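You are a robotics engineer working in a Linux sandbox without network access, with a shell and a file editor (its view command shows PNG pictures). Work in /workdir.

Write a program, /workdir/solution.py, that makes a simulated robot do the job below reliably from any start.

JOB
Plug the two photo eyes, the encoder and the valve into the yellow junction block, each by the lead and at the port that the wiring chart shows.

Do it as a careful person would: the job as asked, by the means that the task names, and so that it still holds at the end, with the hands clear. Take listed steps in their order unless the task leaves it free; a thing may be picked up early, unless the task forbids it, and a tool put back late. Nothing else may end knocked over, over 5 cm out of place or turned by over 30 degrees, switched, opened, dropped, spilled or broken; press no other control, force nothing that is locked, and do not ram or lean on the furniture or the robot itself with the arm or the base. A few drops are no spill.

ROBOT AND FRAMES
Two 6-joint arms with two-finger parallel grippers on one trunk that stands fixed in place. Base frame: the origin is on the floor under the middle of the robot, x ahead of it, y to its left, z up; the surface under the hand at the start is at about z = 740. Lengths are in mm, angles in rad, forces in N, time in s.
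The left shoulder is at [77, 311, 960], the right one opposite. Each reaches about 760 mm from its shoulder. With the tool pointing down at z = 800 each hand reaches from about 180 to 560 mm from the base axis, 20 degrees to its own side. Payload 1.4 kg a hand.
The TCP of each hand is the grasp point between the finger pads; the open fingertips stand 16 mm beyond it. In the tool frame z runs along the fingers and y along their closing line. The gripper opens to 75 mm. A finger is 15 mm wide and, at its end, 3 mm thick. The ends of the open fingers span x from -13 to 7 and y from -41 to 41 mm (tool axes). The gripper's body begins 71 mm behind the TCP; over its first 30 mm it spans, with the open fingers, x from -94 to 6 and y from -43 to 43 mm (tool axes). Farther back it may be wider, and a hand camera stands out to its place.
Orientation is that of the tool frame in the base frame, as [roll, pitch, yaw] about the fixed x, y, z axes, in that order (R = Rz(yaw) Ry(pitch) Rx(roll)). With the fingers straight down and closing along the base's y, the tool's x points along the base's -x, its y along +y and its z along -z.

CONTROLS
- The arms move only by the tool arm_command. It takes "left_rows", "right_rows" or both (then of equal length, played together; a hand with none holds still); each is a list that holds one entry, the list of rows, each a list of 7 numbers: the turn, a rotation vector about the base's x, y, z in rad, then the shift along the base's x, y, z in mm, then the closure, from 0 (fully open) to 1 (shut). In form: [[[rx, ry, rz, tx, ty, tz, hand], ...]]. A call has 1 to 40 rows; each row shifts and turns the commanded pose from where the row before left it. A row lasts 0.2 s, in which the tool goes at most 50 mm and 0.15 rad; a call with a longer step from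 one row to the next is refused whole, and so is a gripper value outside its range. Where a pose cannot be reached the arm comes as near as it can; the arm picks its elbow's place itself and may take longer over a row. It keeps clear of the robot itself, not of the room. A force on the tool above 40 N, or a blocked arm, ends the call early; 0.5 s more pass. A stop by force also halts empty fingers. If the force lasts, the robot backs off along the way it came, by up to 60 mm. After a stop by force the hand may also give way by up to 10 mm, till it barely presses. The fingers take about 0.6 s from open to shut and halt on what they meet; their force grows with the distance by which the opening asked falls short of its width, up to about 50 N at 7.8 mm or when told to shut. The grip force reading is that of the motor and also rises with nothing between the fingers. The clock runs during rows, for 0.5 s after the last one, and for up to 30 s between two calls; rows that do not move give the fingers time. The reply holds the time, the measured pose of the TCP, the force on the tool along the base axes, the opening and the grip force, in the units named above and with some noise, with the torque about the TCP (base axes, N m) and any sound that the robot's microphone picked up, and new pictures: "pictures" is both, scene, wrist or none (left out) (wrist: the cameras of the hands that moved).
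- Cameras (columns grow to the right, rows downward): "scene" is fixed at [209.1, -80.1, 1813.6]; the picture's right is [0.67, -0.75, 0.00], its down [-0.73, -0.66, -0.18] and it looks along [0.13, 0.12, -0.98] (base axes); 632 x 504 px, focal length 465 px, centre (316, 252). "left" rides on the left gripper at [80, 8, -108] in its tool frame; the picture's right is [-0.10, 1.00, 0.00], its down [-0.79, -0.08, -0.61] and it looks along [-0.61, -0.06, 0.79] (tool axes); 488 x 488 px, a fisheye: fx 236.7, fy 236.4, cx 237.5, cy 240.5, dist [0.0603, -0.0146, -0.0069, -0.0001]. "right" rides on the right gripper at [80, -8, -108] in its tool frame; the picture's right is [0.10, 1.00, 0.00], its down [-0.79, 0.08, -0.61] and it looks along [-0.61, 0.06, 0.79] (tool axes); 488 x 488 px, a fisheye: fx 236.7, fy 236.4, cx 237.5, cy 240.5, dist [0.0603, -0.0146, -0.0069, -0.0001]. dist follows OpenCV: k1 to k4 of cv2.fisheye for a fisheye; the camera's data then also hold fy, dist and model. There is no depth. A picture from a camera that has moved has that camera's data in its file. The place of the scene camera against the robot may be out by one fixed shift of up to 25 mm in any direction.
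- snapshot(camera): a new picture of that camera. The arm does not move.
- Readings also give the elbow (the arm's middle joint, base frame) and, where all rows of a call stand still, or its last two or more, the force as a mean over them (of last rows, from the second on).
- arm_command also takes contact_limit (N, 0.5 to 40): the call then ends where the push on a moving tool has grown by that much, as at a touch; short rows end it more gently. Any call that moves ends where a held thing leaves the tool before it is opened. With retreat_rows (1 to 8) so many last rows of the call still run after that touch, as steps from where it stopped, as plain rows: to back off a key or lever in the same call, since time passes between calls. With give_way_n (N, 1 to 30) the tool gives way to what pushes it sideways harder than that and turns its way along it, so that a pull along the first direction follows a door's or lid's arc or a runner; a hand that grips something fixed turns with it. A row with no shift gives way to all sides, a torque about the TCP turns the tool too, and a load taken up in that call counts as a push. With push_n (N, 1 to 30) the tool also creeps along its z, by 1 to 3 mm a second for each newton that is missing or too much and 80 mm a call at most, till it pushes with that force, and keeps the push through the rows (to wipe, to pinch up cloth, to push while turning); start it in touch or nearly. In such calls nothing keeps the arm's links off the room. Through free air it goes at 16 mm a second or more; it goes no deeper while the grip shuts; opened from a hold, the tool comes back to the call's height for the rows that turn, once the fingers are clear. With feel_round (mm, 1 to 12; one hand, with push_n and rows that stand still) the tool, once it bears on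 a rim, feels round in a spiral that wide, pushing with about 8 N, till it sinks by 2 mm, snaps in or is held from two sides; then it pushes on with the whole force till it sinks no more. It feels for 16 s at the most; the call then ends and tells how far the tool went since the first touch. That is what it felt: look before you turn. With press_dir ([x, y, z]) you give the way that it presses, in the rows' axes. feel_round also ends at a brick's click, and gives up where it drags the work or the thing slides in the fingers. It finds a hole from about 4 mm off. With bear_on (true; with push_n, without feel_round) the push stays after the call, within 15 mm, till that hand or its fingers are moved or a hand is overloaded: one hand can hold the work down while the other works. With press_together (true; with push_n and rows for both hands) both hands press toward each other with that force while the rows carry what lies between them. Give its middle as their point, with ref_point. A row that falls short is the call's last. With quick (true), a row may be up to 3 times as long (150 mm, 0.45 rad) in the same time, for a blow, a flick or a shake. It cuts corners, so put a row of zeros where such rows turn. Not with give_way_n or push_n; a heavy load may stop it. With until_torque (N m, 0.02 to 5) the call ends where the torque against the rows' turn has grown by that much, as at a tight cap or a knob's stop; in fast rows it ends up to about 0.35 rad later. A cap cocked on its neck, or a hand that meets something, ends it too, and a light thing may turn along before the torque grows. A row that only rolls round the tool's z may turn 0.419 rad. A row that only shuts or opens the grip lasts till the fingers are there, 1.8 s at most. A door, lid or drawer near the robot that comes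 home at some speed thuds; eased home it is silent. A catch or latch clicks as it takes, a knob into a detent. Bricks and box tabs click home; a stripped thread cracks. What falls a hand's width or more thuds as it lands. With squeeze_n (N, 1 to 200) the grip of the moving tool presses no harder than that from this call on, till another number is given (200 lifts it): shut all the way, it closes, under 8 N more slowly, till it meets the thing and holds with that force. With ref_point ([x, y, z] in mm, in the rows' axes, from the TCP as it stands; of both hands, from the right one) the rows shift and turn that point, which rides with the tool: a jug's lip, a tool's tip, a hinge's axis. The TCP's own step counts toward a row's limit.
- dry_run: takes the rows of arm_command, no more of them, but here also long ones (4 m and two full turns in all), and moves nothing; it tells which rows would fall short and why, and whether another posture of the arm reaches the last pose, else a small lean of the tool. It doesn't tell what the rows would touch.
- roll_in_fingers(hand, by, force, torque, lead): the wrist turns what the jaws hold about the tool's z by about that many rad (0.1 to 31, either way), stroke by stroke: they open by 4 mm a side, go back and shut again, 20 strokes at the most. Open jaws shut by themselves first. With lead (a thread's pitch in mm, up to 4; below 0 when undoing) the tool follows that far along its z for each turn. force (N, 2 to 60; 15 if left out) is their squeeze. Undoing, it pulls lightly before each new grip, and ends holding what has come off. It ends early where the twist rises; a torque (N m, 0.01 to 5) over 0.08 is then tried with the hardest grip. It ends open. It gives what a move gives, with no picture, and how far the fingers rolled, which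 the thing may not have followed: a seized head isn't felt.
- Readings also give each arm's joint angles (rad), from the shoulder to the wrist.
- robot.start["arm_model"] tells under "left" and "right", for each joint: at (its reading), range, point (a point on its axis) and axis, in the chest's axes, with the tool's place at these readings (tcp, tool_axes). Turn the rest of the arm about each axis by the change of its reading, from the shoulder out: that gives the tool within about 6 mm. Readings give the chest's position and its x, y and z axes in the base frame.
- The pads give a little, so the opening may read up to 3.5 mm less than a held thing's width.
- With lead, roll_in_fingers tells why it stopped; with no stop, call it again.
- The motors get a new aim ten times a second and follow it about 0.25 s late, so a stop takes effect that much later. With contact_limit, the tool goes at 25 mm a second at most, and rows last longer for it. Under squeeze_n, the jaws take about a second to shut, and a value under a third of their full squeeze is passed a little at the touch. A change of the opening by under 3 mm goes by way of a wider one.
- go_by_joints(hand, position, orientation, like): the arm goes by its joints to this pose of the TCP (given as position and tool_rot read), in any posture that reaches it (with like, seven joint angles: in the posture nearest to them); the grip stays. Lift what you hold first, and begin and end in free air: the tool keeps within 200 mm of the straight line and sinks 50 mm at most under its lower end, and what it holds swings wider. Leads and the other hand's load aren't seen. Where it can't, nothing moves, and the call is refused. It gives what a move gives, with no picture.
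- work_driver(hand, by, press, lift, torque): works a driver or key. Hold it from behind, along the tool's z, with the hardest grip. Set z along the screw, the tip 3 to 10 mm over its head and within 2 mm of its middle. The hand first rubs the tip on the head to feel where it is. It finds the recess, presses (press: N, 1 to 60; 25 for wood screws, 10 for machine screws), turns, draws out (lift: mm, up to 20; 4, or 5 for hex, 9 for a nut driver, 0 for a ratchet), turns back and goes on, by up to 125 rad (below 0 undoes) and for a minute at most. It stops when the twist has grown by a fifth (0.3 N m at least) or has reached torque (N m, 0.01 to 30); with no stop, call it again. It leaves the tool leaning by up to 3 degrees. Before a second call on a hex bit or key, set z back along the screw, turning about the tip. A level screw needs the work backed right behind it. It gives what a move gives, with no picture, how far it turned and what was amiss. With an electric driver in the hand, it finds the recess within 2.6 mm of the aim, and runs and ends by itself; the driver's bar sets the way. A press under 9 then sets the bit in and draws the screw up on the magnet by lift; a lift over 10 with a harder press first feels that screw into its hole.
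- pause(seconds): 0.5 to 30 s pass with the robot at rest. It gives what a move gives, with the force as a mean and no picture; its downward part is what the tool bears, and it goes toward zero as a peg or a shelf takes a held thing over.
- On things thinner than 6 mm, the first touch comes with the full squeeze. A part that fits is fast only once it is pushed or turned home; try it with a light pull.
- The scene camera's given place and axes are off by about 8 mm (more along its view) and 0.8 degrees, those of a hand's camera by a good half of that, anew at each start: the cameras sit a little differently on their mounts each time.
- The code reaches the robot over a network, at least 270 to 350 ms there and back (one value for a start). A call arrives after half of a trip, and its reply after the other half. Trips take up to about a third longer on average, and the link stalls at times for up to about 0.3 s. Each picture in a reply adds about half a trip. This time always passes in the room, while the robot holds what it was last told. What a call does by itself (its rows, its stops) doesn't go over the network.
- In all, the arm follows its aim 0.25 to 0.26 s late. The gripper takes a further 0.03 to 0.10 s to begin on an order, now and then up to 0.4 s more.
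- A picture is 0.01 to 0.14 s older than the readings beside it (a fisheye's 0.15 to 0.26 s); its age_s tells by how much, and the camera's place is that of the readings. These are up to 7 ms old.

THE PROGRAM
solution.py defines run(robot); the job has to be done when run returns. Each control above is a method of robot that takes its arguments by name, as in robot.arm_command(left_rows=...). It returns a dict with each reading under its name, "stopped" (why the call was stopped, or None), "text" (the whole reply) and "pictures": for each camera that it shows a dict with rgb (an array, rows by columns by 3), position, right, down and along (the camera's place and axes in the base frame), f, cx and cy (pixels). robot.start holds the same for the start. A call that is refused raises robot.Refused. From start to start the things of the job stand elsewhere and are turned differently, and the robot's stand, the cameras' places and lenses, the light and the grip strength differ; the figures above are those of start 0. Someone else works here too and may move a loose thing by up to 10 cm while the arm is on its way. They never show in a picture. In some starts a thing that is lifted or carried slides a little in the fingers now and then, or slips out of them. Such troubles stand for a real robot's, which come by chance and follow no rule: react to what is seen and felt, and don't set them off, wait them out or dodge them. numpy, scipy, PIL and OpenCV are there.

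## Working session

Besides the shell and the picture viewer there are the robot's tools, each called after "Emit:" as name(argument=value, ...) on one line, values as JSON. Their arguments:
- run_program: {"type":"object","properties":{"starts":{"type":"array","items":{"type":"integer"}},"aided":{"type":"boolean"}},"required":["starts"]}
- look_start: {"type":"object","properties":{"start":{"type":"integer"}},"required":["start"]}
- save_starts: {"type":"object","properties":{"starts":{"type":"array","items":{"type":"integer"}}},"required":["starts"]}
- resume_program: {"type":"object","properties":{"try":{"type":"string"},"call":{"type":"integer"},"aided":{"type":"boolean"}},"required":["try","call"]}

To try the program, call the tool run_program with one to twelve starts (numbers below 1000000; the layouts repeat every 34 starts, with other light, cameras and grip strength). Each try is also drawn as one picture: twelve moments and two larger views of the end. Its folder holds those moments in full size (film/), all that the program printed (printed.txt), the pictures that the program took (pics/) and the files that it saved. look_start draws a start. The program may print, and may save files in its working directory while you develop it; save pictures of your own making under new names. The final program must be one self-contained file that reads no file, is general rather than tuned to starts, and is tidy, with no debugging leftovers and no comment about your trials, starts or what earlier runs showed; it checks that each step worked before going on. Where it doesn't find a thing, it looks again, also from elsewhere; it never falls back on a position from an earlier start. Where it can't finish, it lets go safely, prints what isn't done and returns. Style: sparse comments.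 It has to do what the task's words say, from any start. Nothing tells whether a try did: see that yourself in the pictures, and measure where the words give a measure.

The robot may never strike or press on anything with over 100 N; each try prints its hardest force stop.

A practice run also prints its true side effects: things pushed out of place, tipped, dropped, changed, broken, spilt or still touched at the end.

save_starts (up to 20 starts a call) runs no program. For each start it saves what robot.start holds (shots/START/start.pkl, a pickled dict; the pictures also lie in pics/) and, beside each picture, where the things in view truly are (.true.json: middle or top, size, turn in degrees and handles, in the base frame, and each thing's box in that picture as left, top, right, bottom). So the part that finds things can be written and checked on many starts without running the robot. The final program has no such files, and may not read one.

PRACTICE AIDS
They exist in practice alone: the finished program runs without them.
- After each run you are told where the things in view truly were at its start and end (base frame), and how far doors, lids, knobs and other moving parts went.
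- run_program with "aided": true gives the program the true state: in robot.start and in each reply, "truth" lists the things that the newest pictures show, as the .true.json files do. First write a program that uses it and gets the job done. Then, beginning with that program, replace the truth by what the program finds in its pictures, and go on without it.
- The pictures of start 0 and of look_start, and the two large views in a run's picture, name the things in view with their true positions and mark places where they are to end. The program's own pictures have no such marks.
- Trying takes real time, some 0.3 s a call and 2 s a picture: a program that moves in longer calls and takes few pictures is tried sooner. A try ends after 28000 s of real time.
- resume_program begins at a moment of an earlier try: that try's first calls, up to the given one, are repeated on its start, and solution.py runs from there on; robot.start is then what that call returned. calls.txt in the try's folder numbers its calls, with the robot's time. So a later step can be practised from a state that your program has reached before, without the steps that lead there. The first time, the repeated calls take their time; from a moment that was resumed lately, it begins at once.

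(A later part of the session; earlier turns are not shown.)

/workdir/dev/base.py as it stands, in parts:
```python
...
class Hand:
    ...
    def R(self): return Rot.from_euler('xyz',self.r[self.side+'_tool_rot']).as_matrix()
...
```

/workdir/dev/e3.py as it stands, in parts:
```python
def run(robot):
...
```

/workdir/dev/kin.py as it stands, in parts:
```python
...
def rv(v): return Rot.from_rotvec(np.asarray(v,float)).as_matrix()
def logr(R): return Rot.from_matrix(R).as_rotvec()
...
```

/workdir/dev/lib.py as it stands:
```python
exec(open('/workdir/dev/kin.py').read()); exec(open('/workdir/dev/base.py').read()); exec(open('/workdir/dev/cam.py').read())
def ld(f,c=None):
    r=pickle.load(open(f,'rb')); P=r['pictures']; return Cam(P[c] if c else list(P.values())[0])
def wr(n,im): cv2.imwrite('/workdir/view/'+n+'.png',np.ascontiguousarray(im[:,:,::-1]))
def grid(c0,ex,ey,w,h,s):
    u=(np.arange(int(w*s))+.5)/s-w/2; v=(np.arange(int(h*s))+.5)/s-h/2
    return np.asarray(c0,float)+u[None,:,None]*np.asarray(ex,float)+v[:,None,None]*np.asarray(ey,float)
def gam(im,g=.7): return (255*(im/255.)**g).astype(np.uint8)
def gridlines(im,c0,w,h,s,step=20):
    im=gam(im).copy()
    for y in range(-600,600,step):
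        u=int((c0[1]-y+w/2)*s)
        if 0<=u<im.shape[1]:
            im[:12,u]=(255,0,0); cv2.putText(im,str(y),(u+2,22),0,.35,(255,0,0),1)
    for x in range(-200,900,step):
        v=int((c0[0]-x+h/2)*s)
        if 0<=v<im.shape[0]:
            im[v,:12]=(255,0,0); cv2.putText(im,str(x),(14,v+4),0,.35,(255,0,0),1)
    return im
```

View /workdir/view/a.png

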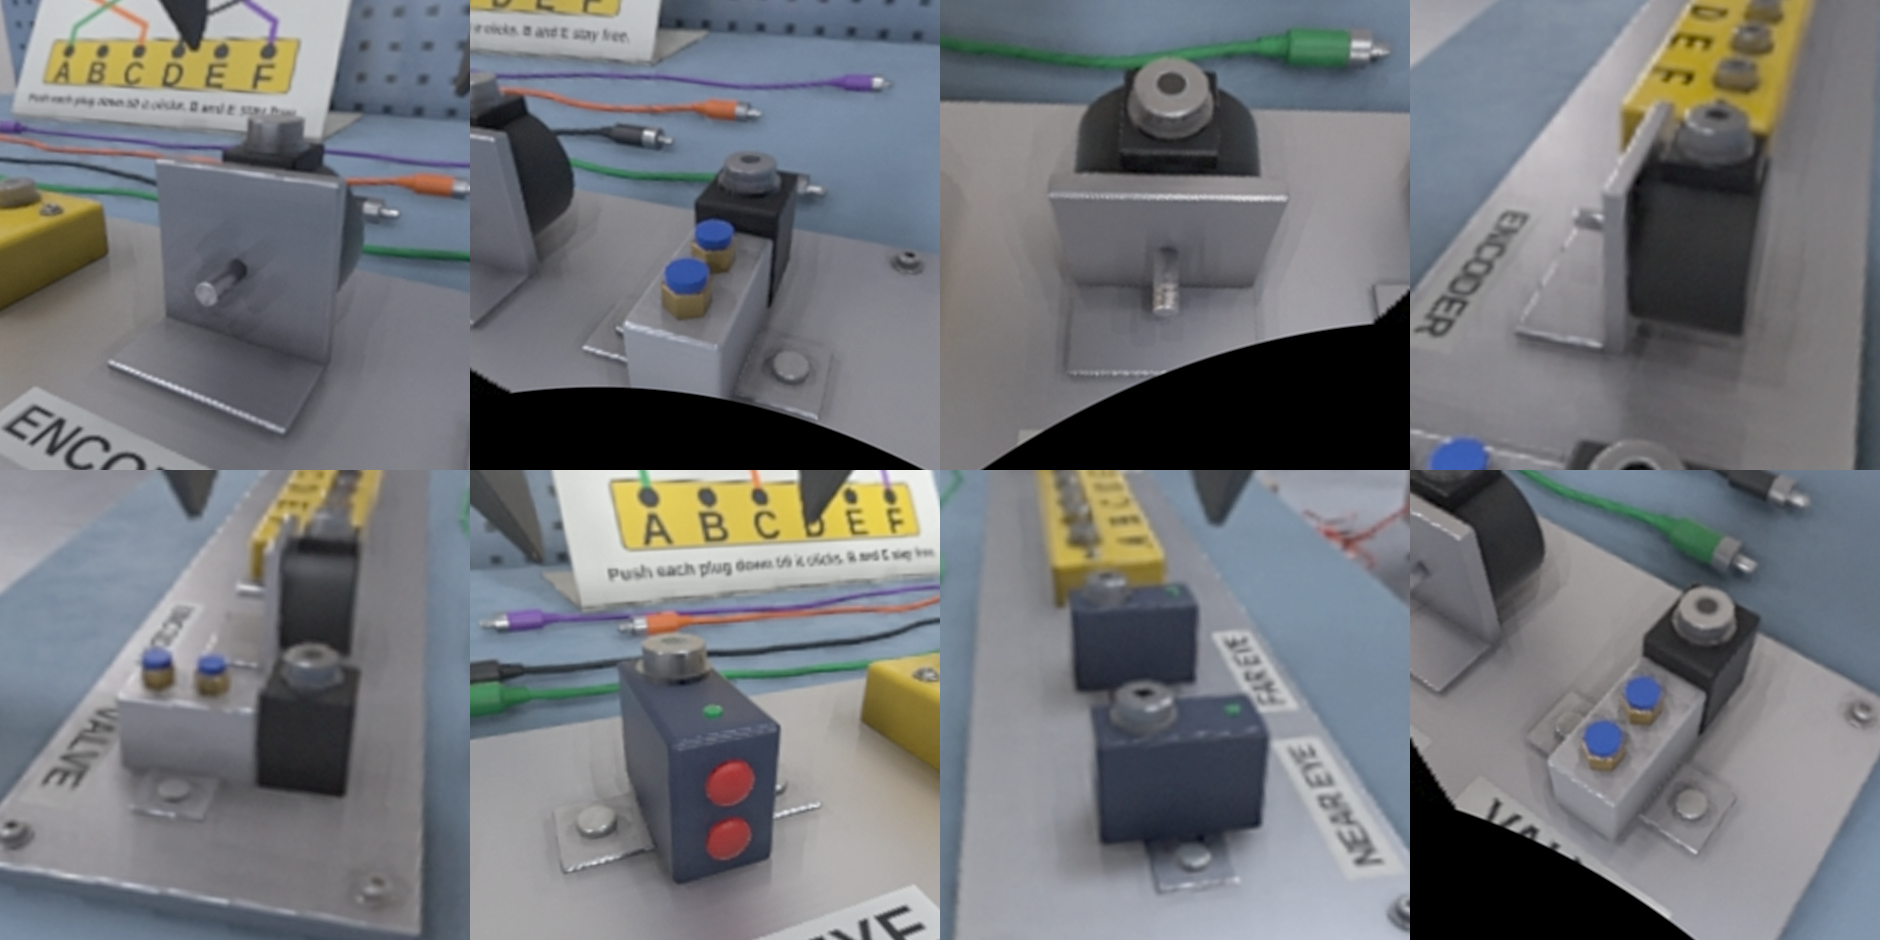

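```bash
cd /workdir
cat > dev/model.py <<'E'
# colour of each material: log brightness, log blue/red, log green/magenta
LOOKS = dict(unknown=(0, 0, 0), table=(-.1, .42, .03), steel=(0, .03, 0), yellow=(0, -1.3, .5), navy=(-.95, .4, 0),
             black=(-1.1, 0, 0), red=(-.5, -1, -.55), blue=(-.2, 1.1, -.1), label=(.25, 0, 0), brass=(-.2, -.7, .15),
             hole=(-.8, 0, 0), green=(-.3, .35, .6), orange=(-.05, -1.2, -.1), purple=(-.5, .5, -.6))
MATS = list(LOOKS)
LOOK = np.array([LOOKS[m] for m in MATS], float)
SPREAD = np.array([.35, .12, .08])


def features(rgb):
    l = np.log(rgb.astype(np.float32) + 15)
    r, g, b = l[..., 0], l[..., 1], l[..., 2]
    return np.stack([np.log(rgb.astype(np.float32).mean(-1) + 15), b - r, g - (r + b) / 2], -1)


def sample(img, uv):
    shape = uv.shape[:-1]
    uv = uv.reshape(-1, 2).astype(np.float32)
    n = len(uv)
    uv = np.concatenate([uv, np.zeros((-n % 512, 2), np.float32)]).reshape(-1, 512, 2)
    out = cv2.remap(img, uv[..., 0], uv[..., 1], cv2.INTER_LINEAR, borderMode=cv2.BORDER_REPLICATE)
    return out.reshape(-1, *img.shape[2:])[:n].reshape(*shape, *img.shape[2:])


class Box:
    def __init__(self, mat, x, y, z):
        self.mat, self.lo, self.hi = MATS.index(mat), np.array([x[0], y[0], z[0]], float), np.array([x[1], y[1], z[1]], float)

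    def hit(self, o, d):
        a, b = (self.lo - o) / d, (self.hi - o) / d
        near = np.minimum(a, b)
        t = near.max(1)
        return np.where((t < np.maximum(a, b).min(1)) & (t > 0), t, np.inf), near.argmax(1)

    def edges(self, eye, counts):
        P, T = [], []
        for k in range(3):
            n = counts[k]
            i, j = (k + 1) % 3, (k + 2) % 3
            for a in (self.lo, self.hi) if n else ():
                for b in (self.lo, self.hi):
                    p = np.empty((n, 3))
                    p[:, k] = np.linspace(self.lo[k] + 1.5, self.hi[k] - 1.5, n + 2)[1:-1]
                    p[:, i], p[:, j] = a[i], b[j]
                    P.append(p)
                    T.append(np.tile(np.eye(3)[k], (n, 1)))
        return np.vstack(P), np.vstack(T)

    def counts(self):
        return [0 if s < 5 else int(min(s / 2.5, 14 + s / 6)) for s in self.hi - self.lo]


class Cyl:
    def __init__(self, mat, axis, centre, r, span):
        self.mat, self.k, self.r, self.span = MATS.index(mat), axis, r, span
        self.ij = [i for i in range(3) if i != axis]
        self.c = np.array(centre, float)

    def hit(self, o, d):
        q, e = o[self.ij] - self.c, d[:, self.ij]
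        a, b = (e * e).sum(1), e @ q
        disc = b * b - a * (q @ q - self.r ** 2)
        root = np.sqrt(np.maximum(disc, 0))
        ends = (np.array(self.span)[:, None] - o[self.k]) / d[:, self.k]
        side, cap = (-b - root) / a, ends.min(0)
        t = np.maximum(side, cap)
        ok = (disc > 0) & (t < np.minimum((root - b) / a, ends.max(0))) & (t > 0)
        return np.where(ok, t, np.inf), (cap > side).astype(int)

    def edges(self, eye, counts):
        n, m = counts
        q = eye[self.ij] - self.c
        graze = np.arctan2(q[1], q[0]) + np.array([-1, 1]) * np.arccos(min(1, self.r / (np.hypot(*q) + 1e-9)))
        ring = np.arange(n) * 2 * np.pi / n
        ang = np.r_[ring, ring, np.repeat(graze, m)]
        P, T = np.zeros((2, len(ang), 3))
        P[:, self.ij] = self.c + self.r * np.c_[np.cos(ang), np.sin(ang)]
        P[:, self.k] = np.r_[np.repeat(self.span, n), np.tile(np.linspace(*self.span, m + 2)[1:-1], 2)]
        T[:2 * n, self.ij] = np.c_[-np.sin(ang), np.cos(ang)][:2 * n]
        T[2 * n:, self.k] = 1
        return P, T

    def counts(self):
        h = self.span[1] - self.span[0]
        return int(6 + 2 * self.r), 0 if h < 3 else int(h / 1.5)


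def cast(solids, o, d):
    d = np.where(np.abs(d) < 1e-9, 1e-9, d)
    t, mat, face = np.full(len(d), np.inf), np.zeros(len(d), int), np.full(len(d), -1)
    for i, s in enumerate(solids):
        ts, f = s.hit(o, d)
        m = ts < t
        t[m], mat[m], face[m] = ts[m], s.mat, 3 * i + f[m]
    return t, mat, face


class Outline:
    """The edges of a model that a camera sees, with the change of colour across each."""

    def __init__(self, cam, solids, plain=(), hidden=None, counts=None):
        counts = counts or [s.counts() for s in solids]
        P, T = map(np.vstack, zip(*[s.edges(cam.t, c) for s, c in zip(solids, counts)]))
        uv = cam.proj(P)
        tang = cam.proj(P + .5 * T) - uv
        size = np.linalg.norm(tang, axis=1)
        n = np.c_[tang[:, 1], -tang[:, 0]] / (size[:, None] + 1e-9)
        idx = np.flatnonzero(cam.sees(P) & (size > .08))
        if hidden is not None:
            idx = idx[sample(hidden, uv[idx]) == 0]
        P, uv, n, size = P[idx], uv[idx], n[idx], size[idx]
        everything = list(solids) + list(plain)
        dist = np.linalg.norm(P - cam.t, axis=1)
        seen = cast(everything, cam.t, (P - cam.t) / dist[:, None])[0] > dist - .3
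        (_, m0, f0), (_, m1, f1), (_, m2, f2), (_, m3, f3) = (cast(everything, cam.t, cam.ray(uv + k * n)) for k in (-1.6, -.15, .15, 1.6))
        diff = (LOOK[m3] - LOOK[m0]) / SPREAD
        strength = np.linalg.norm(diff, axis=1)
        signed = (m0 > 0) & (m3 > 0) & (strength > .6)
        ok = seen & (f1 != f2) & (f0 != f3) & (m0 == m1) & (m2 == m3)
        crease = (f0 // 3 == f3 // 3)
        self.weight = (np.where(signed, np.minimum(strength / 3, 1), np.where(m0 == m3, .2, .5)) * np.minimum(size * 3, 1))[ok]
        self.axis = (diff / (strength[:, None] + 1e-9) / SPREAD * signed[:, None])[ok]
        self.expect = np.where(signed, np.clip(strength, 1.5, 5), 1.5)[ok]
        self.idx, self.P, self.n, self.signed = idx[ok], P[ok], n[ok], signed[ok]

    def response(self, step):
        """How well colour steps (points, ..., 3) match the expected ones, from 0 to 1."""
        shape = (-1,) + (1,) * (step.ndim - 2)
        along = np.maximum((step * self.axis.reshape(*shape, 3)).sum(-1), 0)
        s = np.where(self.signed.reshape(shape), along, np.linalg.norm(step / SPREAD, axis=-1))
        return np.tanh(s / (.6 * self.expect.reshape(shape)))

    def match(self, cam, reach):
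        """Pixel positions of the picture's edges next to the model's, and how sure each is."""
        uv = cam.proj(self.P)
        s = np.arange(-reach - 2.5, reach + 2.51, .5)
        at = uv[:, None] + s[:, None] * self.n[:, None]
        side = self.n[:, None, ::-1] * [.7, -.7]
        rgb = sum(sample(cam.float, at + k * side) for k in (-1, 0, 1)) / 3
        f = features(rgb)
        rows = np.arange(len(uv))
        grad = np.linalg.norm(rgb[:, 6:-4] - rgb[:, 4:-6], axis=-1)
        resp = self.response(f[:, 8:-2] - f[:, 2:-8])
        s = s[5:-5]
        peak = np.zeros(grad.shape, bool)
        peak[:, 1:-1] = (grad[:, 1:-1] >= grad[:, :-2]) & (grad[:, 1:-1] > grad[:, 2:])
        score = peak * resp * np.exp(-.5 * (s / reach) ** 2) * (grad / (grad.max(1, keepdims=True) + 1e-6)) ** .3
        k = np.clip(score.argmax(1), 1, len(s) - 2)
        a, b, c = grad[rows, k - 1], grad[rows, k], grad[rows, k + 1]
        shift = s[k] + .25 * np.clip((a - c) / np.minimum(a - 2 * b + c, -1e-6), -1, 1)
        return uv + shift[:, None] * self.n, resp[rows, k] * peak[rows, k]


def jacobian(cam, P, pivot):
    uv = cam.proj(P)
    moves = [np.broadcast_to(e, P.shape) for e in np.eye(3)] + [np.cross(e, P - pivot) for e in np.eye(3)]
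    return uv, np.stack([(cam.proj(P + m * h) - uv) / h for m, h in zip(moves, [.1] * 3 + [1e-3] * 3)], -1)


def search(cam, outline, pivot, spread, rng, tries=1500):
    """The camera that lays the outline best on the picture, within the given spread."""
    pick = rng.choice(len(outline.P), min(350, len(outline.P)), False, outline.weight / outline.weight.sum())
    part = copy.copy(outline)
    for name in ('P', 'n', 'axis', 'expect', 'signed', 'weight'):
        setattr(part, name, getattr(outline, name)[pick])
    uv, J = jacobian(cam, part.P, pivot)
    f = features(cam.rgb)
    mean, cov = np.zeros(6), np.diag(spread ** 2)
    for _ in range(7):
        wobble = np.median(np.sqrt(np.einsum('nik,kl,nil->n', J, cov, J)))
        blur = float(np.clip(wobble / 4, 1, 5))
        smooth = cv2.GaussianBlur(f, (0, 0), blur)
        X = rng.multivariate_normal(mean, cov, tries)
        at = uv[:, None] + (J @ X.T).transpose(0, 2, 1)
        off = part.n[:, None] * blur
        step = sample(smooth, at + off) - sample(smooth, at - off)
        score = part.weight @ part.response(step * .8) / part.weight.sum() - .003 * ((X / spread) ** 2).sum(1)
        best = X[np.argsort(-score)[:tries // 40]]
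        mean, cov = best.mean(0), np.cov(best.T) * 1.3 + np.diag(spread ** 2) * 1e-4
    return cam.moved(mean, pivot)


def refine(cam, make_outline, pivot, spread, reaches=(5, 3, 2, 1.5)):
    """Fits the camera to the picture's edges. Returns it, the share of edges found and its covariance."""
    total = np.zeros(6)
    for reach in reaches:
        outline = make_outline(cam)
        if len(outline.P) < 30:
            return cam, 0., np.diag(spread ** 2)
        found, sure = outline.match(cam, reach)
        uv, J = jacobian(cam, outline.P, pivot)
        A, b = np.einsum('ni,nik->nk', outline.n, J), ((found - uv) * outline.n).sum(1)
        x = np.zeros(6)
        for scale in np.geomspace(reach * .6, max(.45, reach * .15), 6):
            r = b - A @ x
            w = outline.weight * sure / (1 + (r / scale) ** 2) ** 2
            H = (A.T * w) @ A + np.diag(1 / spread ** 2)
            x = np.linalg.solve(H, (A.T * w) @ b - total / spread ** 2)
        total += x
        cam = cam.moved(x, pivot)
    share = outline.weight @ (sure * (np.abs(b - A @ x) < .9)) / outline.weight.sum()
    return cam, share, np.linalg.inv(H)
E
cat > dev/cam.py <<'E'
import cv2, copy
class Cam:
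    def __init__(s,p):
        s.rgb=p['rgb']; s.t=np.array(p['position'],float); s.float=s.rgb.astype(np.float32)
        s.R=Rot.from_matrix(np.c_[p['right'],p['down'],p['along']]).as_matrix()
        s.f=np.array([p['f'],p.get('fy',p['f'])]); s.c=np.array([p['cx'],p['cy']],float)
        s.k=np.array(p['dist'],float) if p.get('model')=='fisheye' else None
    def at(s,R,t):
        c=copy.copy(s); c.R,c.t=R,np.array(t,float); return c
    def within(s,R,t):
        return s.at(R.T@s.R,(s.t-t)@R)
    def moved(s,x,pivot):
        Q=rv(x[3:]); return s.within(Q,pivot+x[:3]-Q@pivot)
    def pix(s,v):
        v=np.asarray(v,float)
        if s.k is None: return v[...,:2]/np.maximum(v[...,2:],1e-6)*s.f+s.c
        r=np.hypot(v[...,0],v[...,1])+1e-12; th=np.minimum(np.arctan2(r,v[...,2]),1.5); t2=th*th; k=s.k
        d=th*(1+t2*(k[0]+t2*(k[1]+t2*(k[2]+t2*k[3]))))
        return v[...,:2]*(d/r)[...,None]*s.f+s.c
    def proj(s,P): return s.pix((np.asarray(P,float)-s.t)@s.R)
    def sees(s,P,margin=5):
        uv=s.proj(P); h,w=s.rgb.shape[:2]
        ok=(uv>margin).all(-1)&(uv<[w-margin,h-margin]).all(-1)
        return ok if s.k is None else ok&(np.linalg.norm(uv-s.c,axis=-1)<265-margin)
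    def cray(s,uv):
        m=(np.asarray(uv,float)-s.c)/s.f
        if s.k is None: v=np.concatenate([m,np.ones_like(m[...,:1])],-1)
        else:
            d=np.hypot(m[...,0],m[...,1])+1e-12; th=d.copy(); k=s.k
            for _ in range(8):
                t2=th*th; th=d/(1+t2*(k[0]+t2*(k[1]+t2*(k[2]+t2*k[3]))))
            v=np.concatenate([m*(np.sin(th)/d)[...,None],np.cos(th)[...,None]],-1)
        return v/np.linalg.norm(v,axis=-1,keepdims=True)
    def ray(s,uv): return s.cray(uv)@s.R.T
    def onz(s,uv,z):
        v=s.ray(uv); return s.t+v*((z-s.t[2])/v[...,2])[...,None]
    def warp(s,P):
        uv=s.proj(P).astype(np.float32)
        return cv2.remap(s.rgb,uv[...,0],uv[...,1],cv2.INTER_CUBIC)
E
cat > dev/plate0.py <<'E'
PAR=dict(px=63,py=353,pz=8,lx0=-59,lx1=-41,ly=37,bx0=-27,bx1=26,by=122,bz=32,sx=9,pitch=37,sz=40,cr=8,hr=2.8,
 y1=194,y2=287,y3=-196,y4=-290,ex0=-23,ex1=24,ey=11.5,ez0=10,ez=48,esx=10,esz=56,l1=20,l2=36,lr=6,
 nx0=-1,nx1=5,ny=26,nz=58,nf=-26,dx1=33,dr=25,dz=34,ox0=8,ox1=32,oy=11,oz=62,nsx=20,nsz=70,
 vx0=-34,vx1=8,vy=11,vz=38,cx1=34,cy=13,cz=46,vsx=21,vsz=54,f1=-23,f2=-5,fz=50,fr=5,fz0=47,led=-12)
def build(p):
    p=type('P',(),p)
    S=[Box('steel',(-p.px,p.px),(-p.py,p.py),(0,p.pz)),Box('yellow',(p.bx0,p.bx1),(-p.by,p.by),(p.pz,p.bz))]
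    def sock(x,y,z0,z): S.extend([Cyl('steel',2,(x,y),p.cr,(z0,z)),Cyl('hole',2,(x,y),p.hr,(z-.1,z+.05))])
    for k in range(6): sock(p.sx,(2.5-k)*p.pitch,p.bz,p.sz)
    for y in (p.y1,p.y2,p.y3,p.y4): S.append(Box('label',(p.lx0,p.lx1),(y-p.ly,y+p.ly),(p.pz,p.pz+.1)))
    for y in (p.y1,p.y2):
        S.append(Box('navy',(p.ex0,p.ex1),(y-p.ey,y+p.ey),(p.ez0,p.ez))); sock(p.esx,y,p.ez,p.esz)
        S+=[Cyl('red',0,(y,z),p.lr,(p.ex0-.8,p.ex0)) for z in (p.l1,p.l2)]
        S.append(Cyl('green',2,(p.led,y),2.3,(p.ez,p.ez+.5)))
    y=p.y3
    S+=[Box('steel',(p.nx0,p.nx1),(y-p.ny,y+p.ny),(p.pz,p.nz)),Box('steel',(p.nf,p.nx0),(y-p.ny,y+p.ny),(p.pz,p.pz+2)),
        Cyl('black',0,(y,p.dz),p.dr,(p.nx1,p.dx1)),Box('black',(p.ox0,p.ox1),(y-p.oy,y+p.oy),(p.dz,p.oz))]; sock(p.nsx,y,p.oz,p.nsz)
    y=p.y4
    S+=[Box('steel',(p.vx0,p.vx1),(y-p.vy,y+p.vy),(p.pz+2,p.vz)),Box('black',(p.vx1,p.cx1),(y-p.cy,y+p.cy),(p.pz+1,p.cz))]; sock(p.vsx,y,p.cz,p.vsz)
    for x in (p.f1,p.f2): S+=[Cyl('brass',2,(x,y),5.5,(p.vz,p.fz0)),Cyl('blue',2,(x,y),p.fr,(p.fz0,p.fz))]
    return S
TABLE=[Box('table',(-100,300),(-480,480),(-20,0))]
def overlay(cam,o,sc=2,found=None):
    im=cv2.resize(gam(cam.rgb),None,fx=sc,fy=sc,interpolation=cv2.INTER_CUBIC)
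    for (u,v),s,w in zip((cam.proj(o.P)+.5)*sc-.5,o.signed,o.weight):
        cv2.circle(im,(int(round(u)),int(round(v))),0 if sc<3 else 1,(255,0,255) if s else (0,255,0),-1)
    return im
def gripmask(cam):
    m=np.zeros(cam.rgb.shape[:2],np.uint8)
    if cam.k is not None: m[200:,80:430]=1
    return m
E
cat >> dev/lib.py <<'E'
exec(open('/workdir/dev/model.py').read()); exec(open('/workdir/dev/plate0.py').read())
E
cat > dev/t3.py <<'E'
exec(open('/workdir/dev/lib.py').read())
S=build(PAR); rng=np.random.default_rng(0)
I=[]
for f in ['007_start0/p01','007_start0/p14','007_start8/p06','007_start8/p20','007_start8/p11','007_start8/p23']:
    t0=time.time()
    c=ld('runs/%s.pkl'%f).within(np.eye(3),np.array([443,-7,740.]))
    mk=lambda c:Outline(c,S,TABLE,gripmask(c))
    o=mk(c); d=np.linalg.norm(o.P-c.t,axis=1); piv=np.average(o.P,0,d**-3.)
    sp=np.array([15,15,8,.04,.04,.04])
    c2=search(c,o,piv,sp,rng); t1=time.time()
    c2,sh,cov=refine(c2,mk,piv,sp)
    print(f,len(o.P),round(sh,2),c2.t-c.t,np.degrees(logr(c2.R@c.R.T)),np.sqrt(np.diag(cov))[:3],round(t1-t0,1),round(time.time()-t1,1))
    I.append(overlay(c2,mk(c2))[:480,20:960])
wr('a',np.vstack([np.hstack(I[k:k+2]) for k in (0,2,4)]))
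E
python3 dev/t3.py
```

```text
007_start0/p01 1017 0.53 [  2.95 -20.31  -6.33] [ 1.2  -5.   -0.44] [0.11 0.14 0.26] 1.4 0.4
007_start0/p14 1358 0.53 [-0.07 -3.56  3.64] [-0.94  4.44  1.23] [0.13 0.17 0.24] 1.2 0.5
007_start8/p06 1063 0.42 [  1.06 -10.18   0.83] [0.69 0.65 1.28] [0.3  0.19 0.24] 1.2 0.5
007_start8/p20 1000 0.32 [ 3.15 -4.63  3.67] [-2.91  1.12 -0.24] [0.22 0.12 0.16] 1.4 0.5
007_start8/p11 596 0.43 [  0.4  -24.34   9.8 ] [ 1.73 -1.12 -0.31] [0.37 1.16 0.77] 1.3 0.3
007_start8/p23 668 0.43 [-0.22 -0.08 -2.14] [-2.31  0.01  0.33] [0.23 0.17 0.31] 1.2 0.4
```

View /workdir/view/a.png

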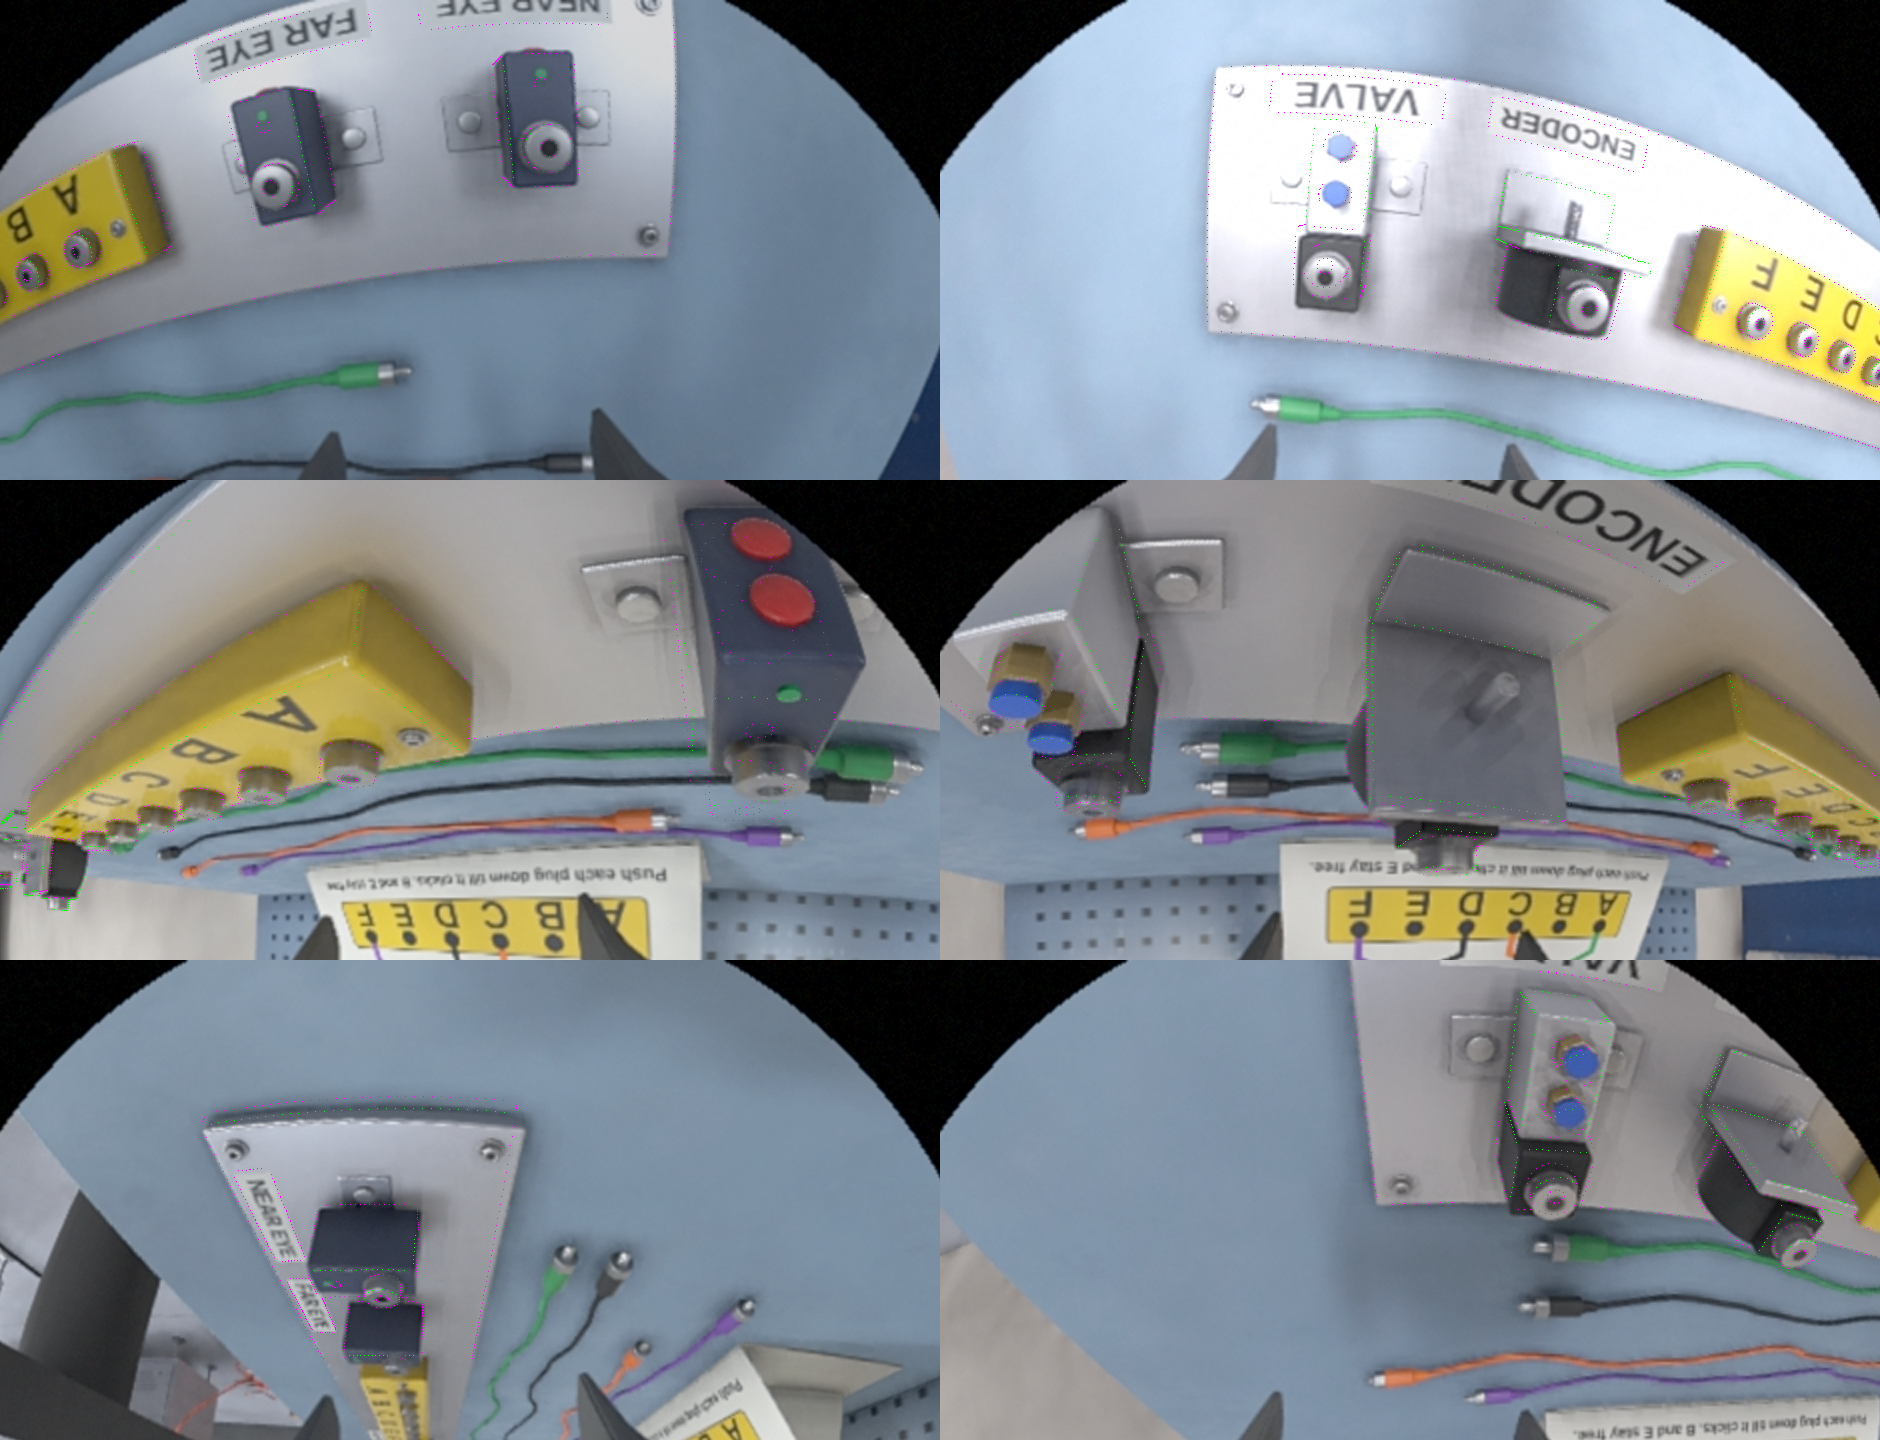

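```bash
cd /workdir; cat > dev/ba.py <<'E'
exec(open('/workdir/dev/lib.py').read())
import glob,sys,os
rng=np.random.default_rng(0)
sp=np.array([15,15,8,.04,.04,.04])
if os.path.exists('dev/ba.pkl'):
    P2,poses=pickle.load(open('dev/ba.pkl','rb')); PAR.update(P2)
else: poses={}
S=build(PAR)
files=sorted(glob.glob('runs/007_start*/p??.pkl')+glob.glob('runs/004_start0/a?.pkl'))
cams={}
for f in files:
    c=ld(f).within(np.eye(3),np.array([443,-7,740.]))
    if f not in poses:
        o=Outline(c,S,TABLE,gripmask(c))
        if len(o.P)<300: poses[f]=None; continue
        d=np.linalg.norm(o.P-c.t,axis=1); piv=np.average(o.P,0,d**-3.)
        c2=search(c,o,piv,sp,rng)
        c2,sh,cov=refine(c2,lambda c:Outline(c,S,TABLE,gripmask(c)),piv,sp)
        poses[f]=(c2.R,c2.t) if sh>.25 else None
        print(f,round(sh,2),end='; ')
    if poses[f]: cams[f]=c.at(*poses[f])
names=[k for k in PAR if k not in('py',)]
for reach in eval(sys.argv[1]):
    S=build(PAR); cnt=[s.counts() for s in S]
    SS=[build({**PAR,k:PAR[k]+.05}) for k in names]
    data=[]
    for f,c in cams.items():
        o=Outline(c,S,TABLE,gripmask(c),cnt)
        found,sure=o.match(c,reach)
        uv,J=jacobian(c,o.P,c.t)
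        base=[s.edges(c.t,n)[0] for s,n in zip(S,cnt)]
        B=[]
        for S2 in SS:
            P2=np.vstack([b if repr(s.__dict__)==repr(s0.__dict__) else s.edges(c.t,n)[0] for s,s0,n,b in zip(S2,S,cnt,base)]) if 0 else np.vstack([b if all(np.array_equal(v,s0.__dict__[k]) for k,v in s.__dict__.items()) else s.edges(c.t,n)[0] for s,s0,n,b in zip(S2,S,cnt,base)])
            B.append(((c.proj(P2[o.idx])-uv)*o.n).sum(1)/.05)
        data.append((f,np.einsum('ni,nik->nk',o.n,J),np.array(B).T,((found-uv)*o.n).sum(1),o.weight*sure,o.weight))
    y=np.zeros(len(names)); X={f:np.zeros(6) for f in cams}
    for scale in np.geomspace(reach*.6,max(.45,reach*.25),6):
        H=np.eye(len(names))*1.; g=np.zeros(len(names)); st=[]
        for f,A,B,b,w0,_ in data:
            r=b-A@X[f]-B@y; w=w0/(1+(r/scale)**2)**2
            Hi=np.linalg.inv((A.T*w)@A+np.diag(1/sp**2)); C=(A.T*w)@B; ga=(A.T*w)@b
            H+=(B.T*w)@B-C.T@Hi@C; g+=(B.T*w)@b-C.T@Hi@ga; st.append((f,Hi,C,ga))
        y=np.linalg.solve(H,g)
        for f,Hi,C,ga in st: X[f]=Hi@(ga-C@y)
    sh=[wt@(w0/wt*(np.abs(b-A@X[f]-B@y)<.9))/wt.sum() for f,A,B,b,w0,wt in data]
    for k,v in zip(names,y): PAR[k]+=v
    for f in cams: cams[f]=cams[f].moved(X[f],cams[f].t); poses[f]=(cams[f].R,cams[f].t)
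    print('\nreach',reach,len(cams),'share',np.round(np.percentile(sh,[0,10,50,90]),2),'maxstep',np.abs(y).max())
    pickle.dump((PAR,poses),open('dev/ba.pkl','wb'))
print({k:round(float(v),1) for k,v in PAR.items()})
E
time python3 dev/ba.py "[8,6,5,4,3,3,2,2]" | tail -n 17 | grep -v '^$'
```

```text
runs/004_start0/a1.pkl 0.61; runs/004_start0/a2.pkl 0.49; runs/004_start0/a3.pkl 0.47; runs/004_start0/a4.pkl 0.31; runs/004_start0/a5.pkl 0.3; runs/004_start0/a6.pkl 0.49; runs/004_start0/a7.pkl 0.48; runs/004_start0/a8.pkl 0.57; runs/004_start0/a9.pkl 0.42; runs/007_start0/p00.pkl 0.6; runs/007_start0/p01.pkl 0.53; runs/007_start0/p02.pkl 0.65; runs/007_start0/p03.pkl 0.62; runs/007_start0/p04.pkl 0.58; runs/007_start0/p05.pkl 0.37; runs/007_start0/p06.pkl 0.41; runs/007_start0/p07.pkl 0.31; runs/007_start0/p08.pkl 0.39; runs/007_start0/p10.pkl 0.46; runs/007_start0/p11.pkl 0.48; runs/007_start0/p12.pkl 0.49; runs/007_start0/p13.pkl 0.64; runs/007_start0/p14.pkl 0.54; runs/007_start0/p15.pkl 0.53; runs/007_start0/p16.pkl 0.5; runs/007_start0/p17.pkl 0.66; runs/007_start0/p18.pkl 0.63; runs/007_start0/p19.pkl 0.42; runs/007_start0/p21.pkl 0.3; runs/007_start0/p24.pkl 0.31; runs/007_start0/p25.pkl 0.36; runs/007_start1/p00.pkl 0.64; runs/007_start1/p01.pkl 0.54; runs/007_start1/p02.pkl 0.61; runs/007_start1/p03.pkl 0.61; runs/007_start1/p04.pkl 0.66; runs/007_start1/p05.pkl 0.58; runs/007_start1/p06.pkl 0.41; runs/007_start1/p07.pkl 0.31; runs/007_start1/p08.pkl 0.38; runs/007_start1/p10.pkl 0.48; runs/007_start1/p11.pkl 0.46; runs/007_start1/p12.pkl 0.43; runs/007_start1/p13.pkl 0.62; runs/007_start1/p14.pkl 0.52; runs/007_start1/p15.pkl 0.56; runs/007_start1/p16.pkl 0.57; runs/007_start1/p17.pkl 0.58; runs/007_start1/p18.pkl 0.6; runs/007_start1/p19.pkl 0.44; runs/007_start1/p20.pkl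 0.4; runs/007_start1/p21.pkl 0.37; runs/007_start1/p22.pkl 0.3; runs/007_start1/p23.pkl 0.38; runs/007_start1/p24.pkl 0.31; runs/007_start1/p25.pkl 0.34; runs/007_start8/p00.pkl 0.62; runs/007_start8/p01.pkl 0.54; runs/007_start8/p02.pkl 0.6; runs/007_start8/p03.pkl 0.62; runs/007_start8/p04.pkl 0.66; runs/007_start8/p05.pkl 0.56; runs/007_start8/p06.pkl 0.41; runs/007_start8/p07.pkl 0.29; runs/007_start8/p08.pkl 0.41; runs/007_start8/p10.pkl 0.46; runs/007_start8/p11.pkl 0.43; runs/007_start8/p12.pkl 0.42; runs/007_start8/p13.pkl 0.63; runs/007_start8/p14.pkl 0.53; runs/007_start8/p15.pkl 0.52; runs/007_start8/p16.pkl 0.52; runs/007_start8/p17.pkl 0.59; runs/007_start8/p18.pkl 0.54; runs/007_start8/p19.pkl 0.47; runs/007_start8/p20.pkl 0.31; runs/007_start8/p21.pkl 0.35; runs/007_start8/p22.pkl 0.34; runs/007_start8/p23.pkl 0.42; runs/007_start8/p24.pkl 0.36; runs/007_start8/p25.pkl 0.35; 
reach 8 81 share [0.24 0.42 0.59 0.72] maxstep 5.937118977999188
reach 6 81 share [0.32 0.49 0.65 0.75] maxstep 2.9991153903333885
reach 5 81 share [0.32 0.5  0.66 0.75] maxstep 1.6279957483394378
reach 4 81 share [0.31 0.52 0.66 0.75] maxstep 0.8470989983806586
reach 3 81 share [0.31 0.54 0.67 0.75] maxstep 0.33387809695806464
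reach 3 81 share [0.31 0.54 0.67 0.75] maxstep 0.1727467071037358
reach 2 81 share [0.31 0.55 0.68 0.75] maxstep 0.17416469034800955
reach 2 81 share [0.32 0.55 0.68 0.75] maxstep 0.0938724620667166
{'px': 63.1, 'py': 353.0, 'pz': 2.3, 'lx0': -63.1, 'lx1': -41.0, 'ly': 36.5, 'bx0': -26.6, 'bx1': 27.1, 'by': 122.0, 'bz': 24.3, 'sx': 10.1, 'pitch': 37.4, 'sz': 33.0, 'cr': 7.8, 'hr': 2.9, 'y1': 196.7, 'y2': 290.4, 'y3': -196.6, 'y4': -290.1, 'ex0': -23.8, 'ex1': 24.4, 'ey': 11.3, 'ez0': 2.3, 'ez': 36.2, 'esx': 10.3, 'esz': 44.8, 'l1': 11.1, 'l2': 24.9, 'lr': 4.7, 'nx0': -1.7, 'nx1': 4.1, 'ny': 25.4, 'nz': 52.6, 'nf': -27.5, 'dx1': 33.0, 'dr': 24.2, 'dz': 26.4, 'ox0': 3.7, 'ox1': 31.6, 'oy': 10.5, 'oz': 54.2, 'nsx': 20.0, 'nsz': 62.6, 'vx0': -33.5, 'vx1': 10.5, 'vy': 11.6, 'vz': 29.5, 'cx1': 39.9, 'cy': 12.4, 'cz': 36.6, 'vsx': 25.7, 'vsz': 45.2, 'f1': -23.4, 'f2': -5.6, 'fz': 39.3, 'fr': 4.6, 'fz0': 36.4, 'led': -15.0}
real	5m34.437s
user	6m16.455s
sys	0m11.971s
```

```bash
cd /workdir; cat > dev/t4.py <<'E'
exec(open('/workdir/dev/lib.py').read())
import sys
P2,poses=pickle.load(open('dev/ba.pkl','rb')); PAR.update(P2); S=build(PAR)
I=[]
for f,x0,y0 in eval(sys.argv[1]):
    f='runs/%s.pkl'%f; c=ld(f).at(*poses[f])
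    I.append(overlay(c,Outline(c,S,TABLE,gripmask(c)),4)[y0*4:y0*4+720,x0*4:x0*4+940])
wr('a',np.vstack([np.hstack(I[k:k+2]) for k in range(0,len(I),2)]))
E
python3 dev/t4.py "[('007_start8/p07',130,20),('007_start8/p20',130,30),('007_start8/p21',130,20),('007_start8/p06',80,30)]"
```

```text
(no output)
```

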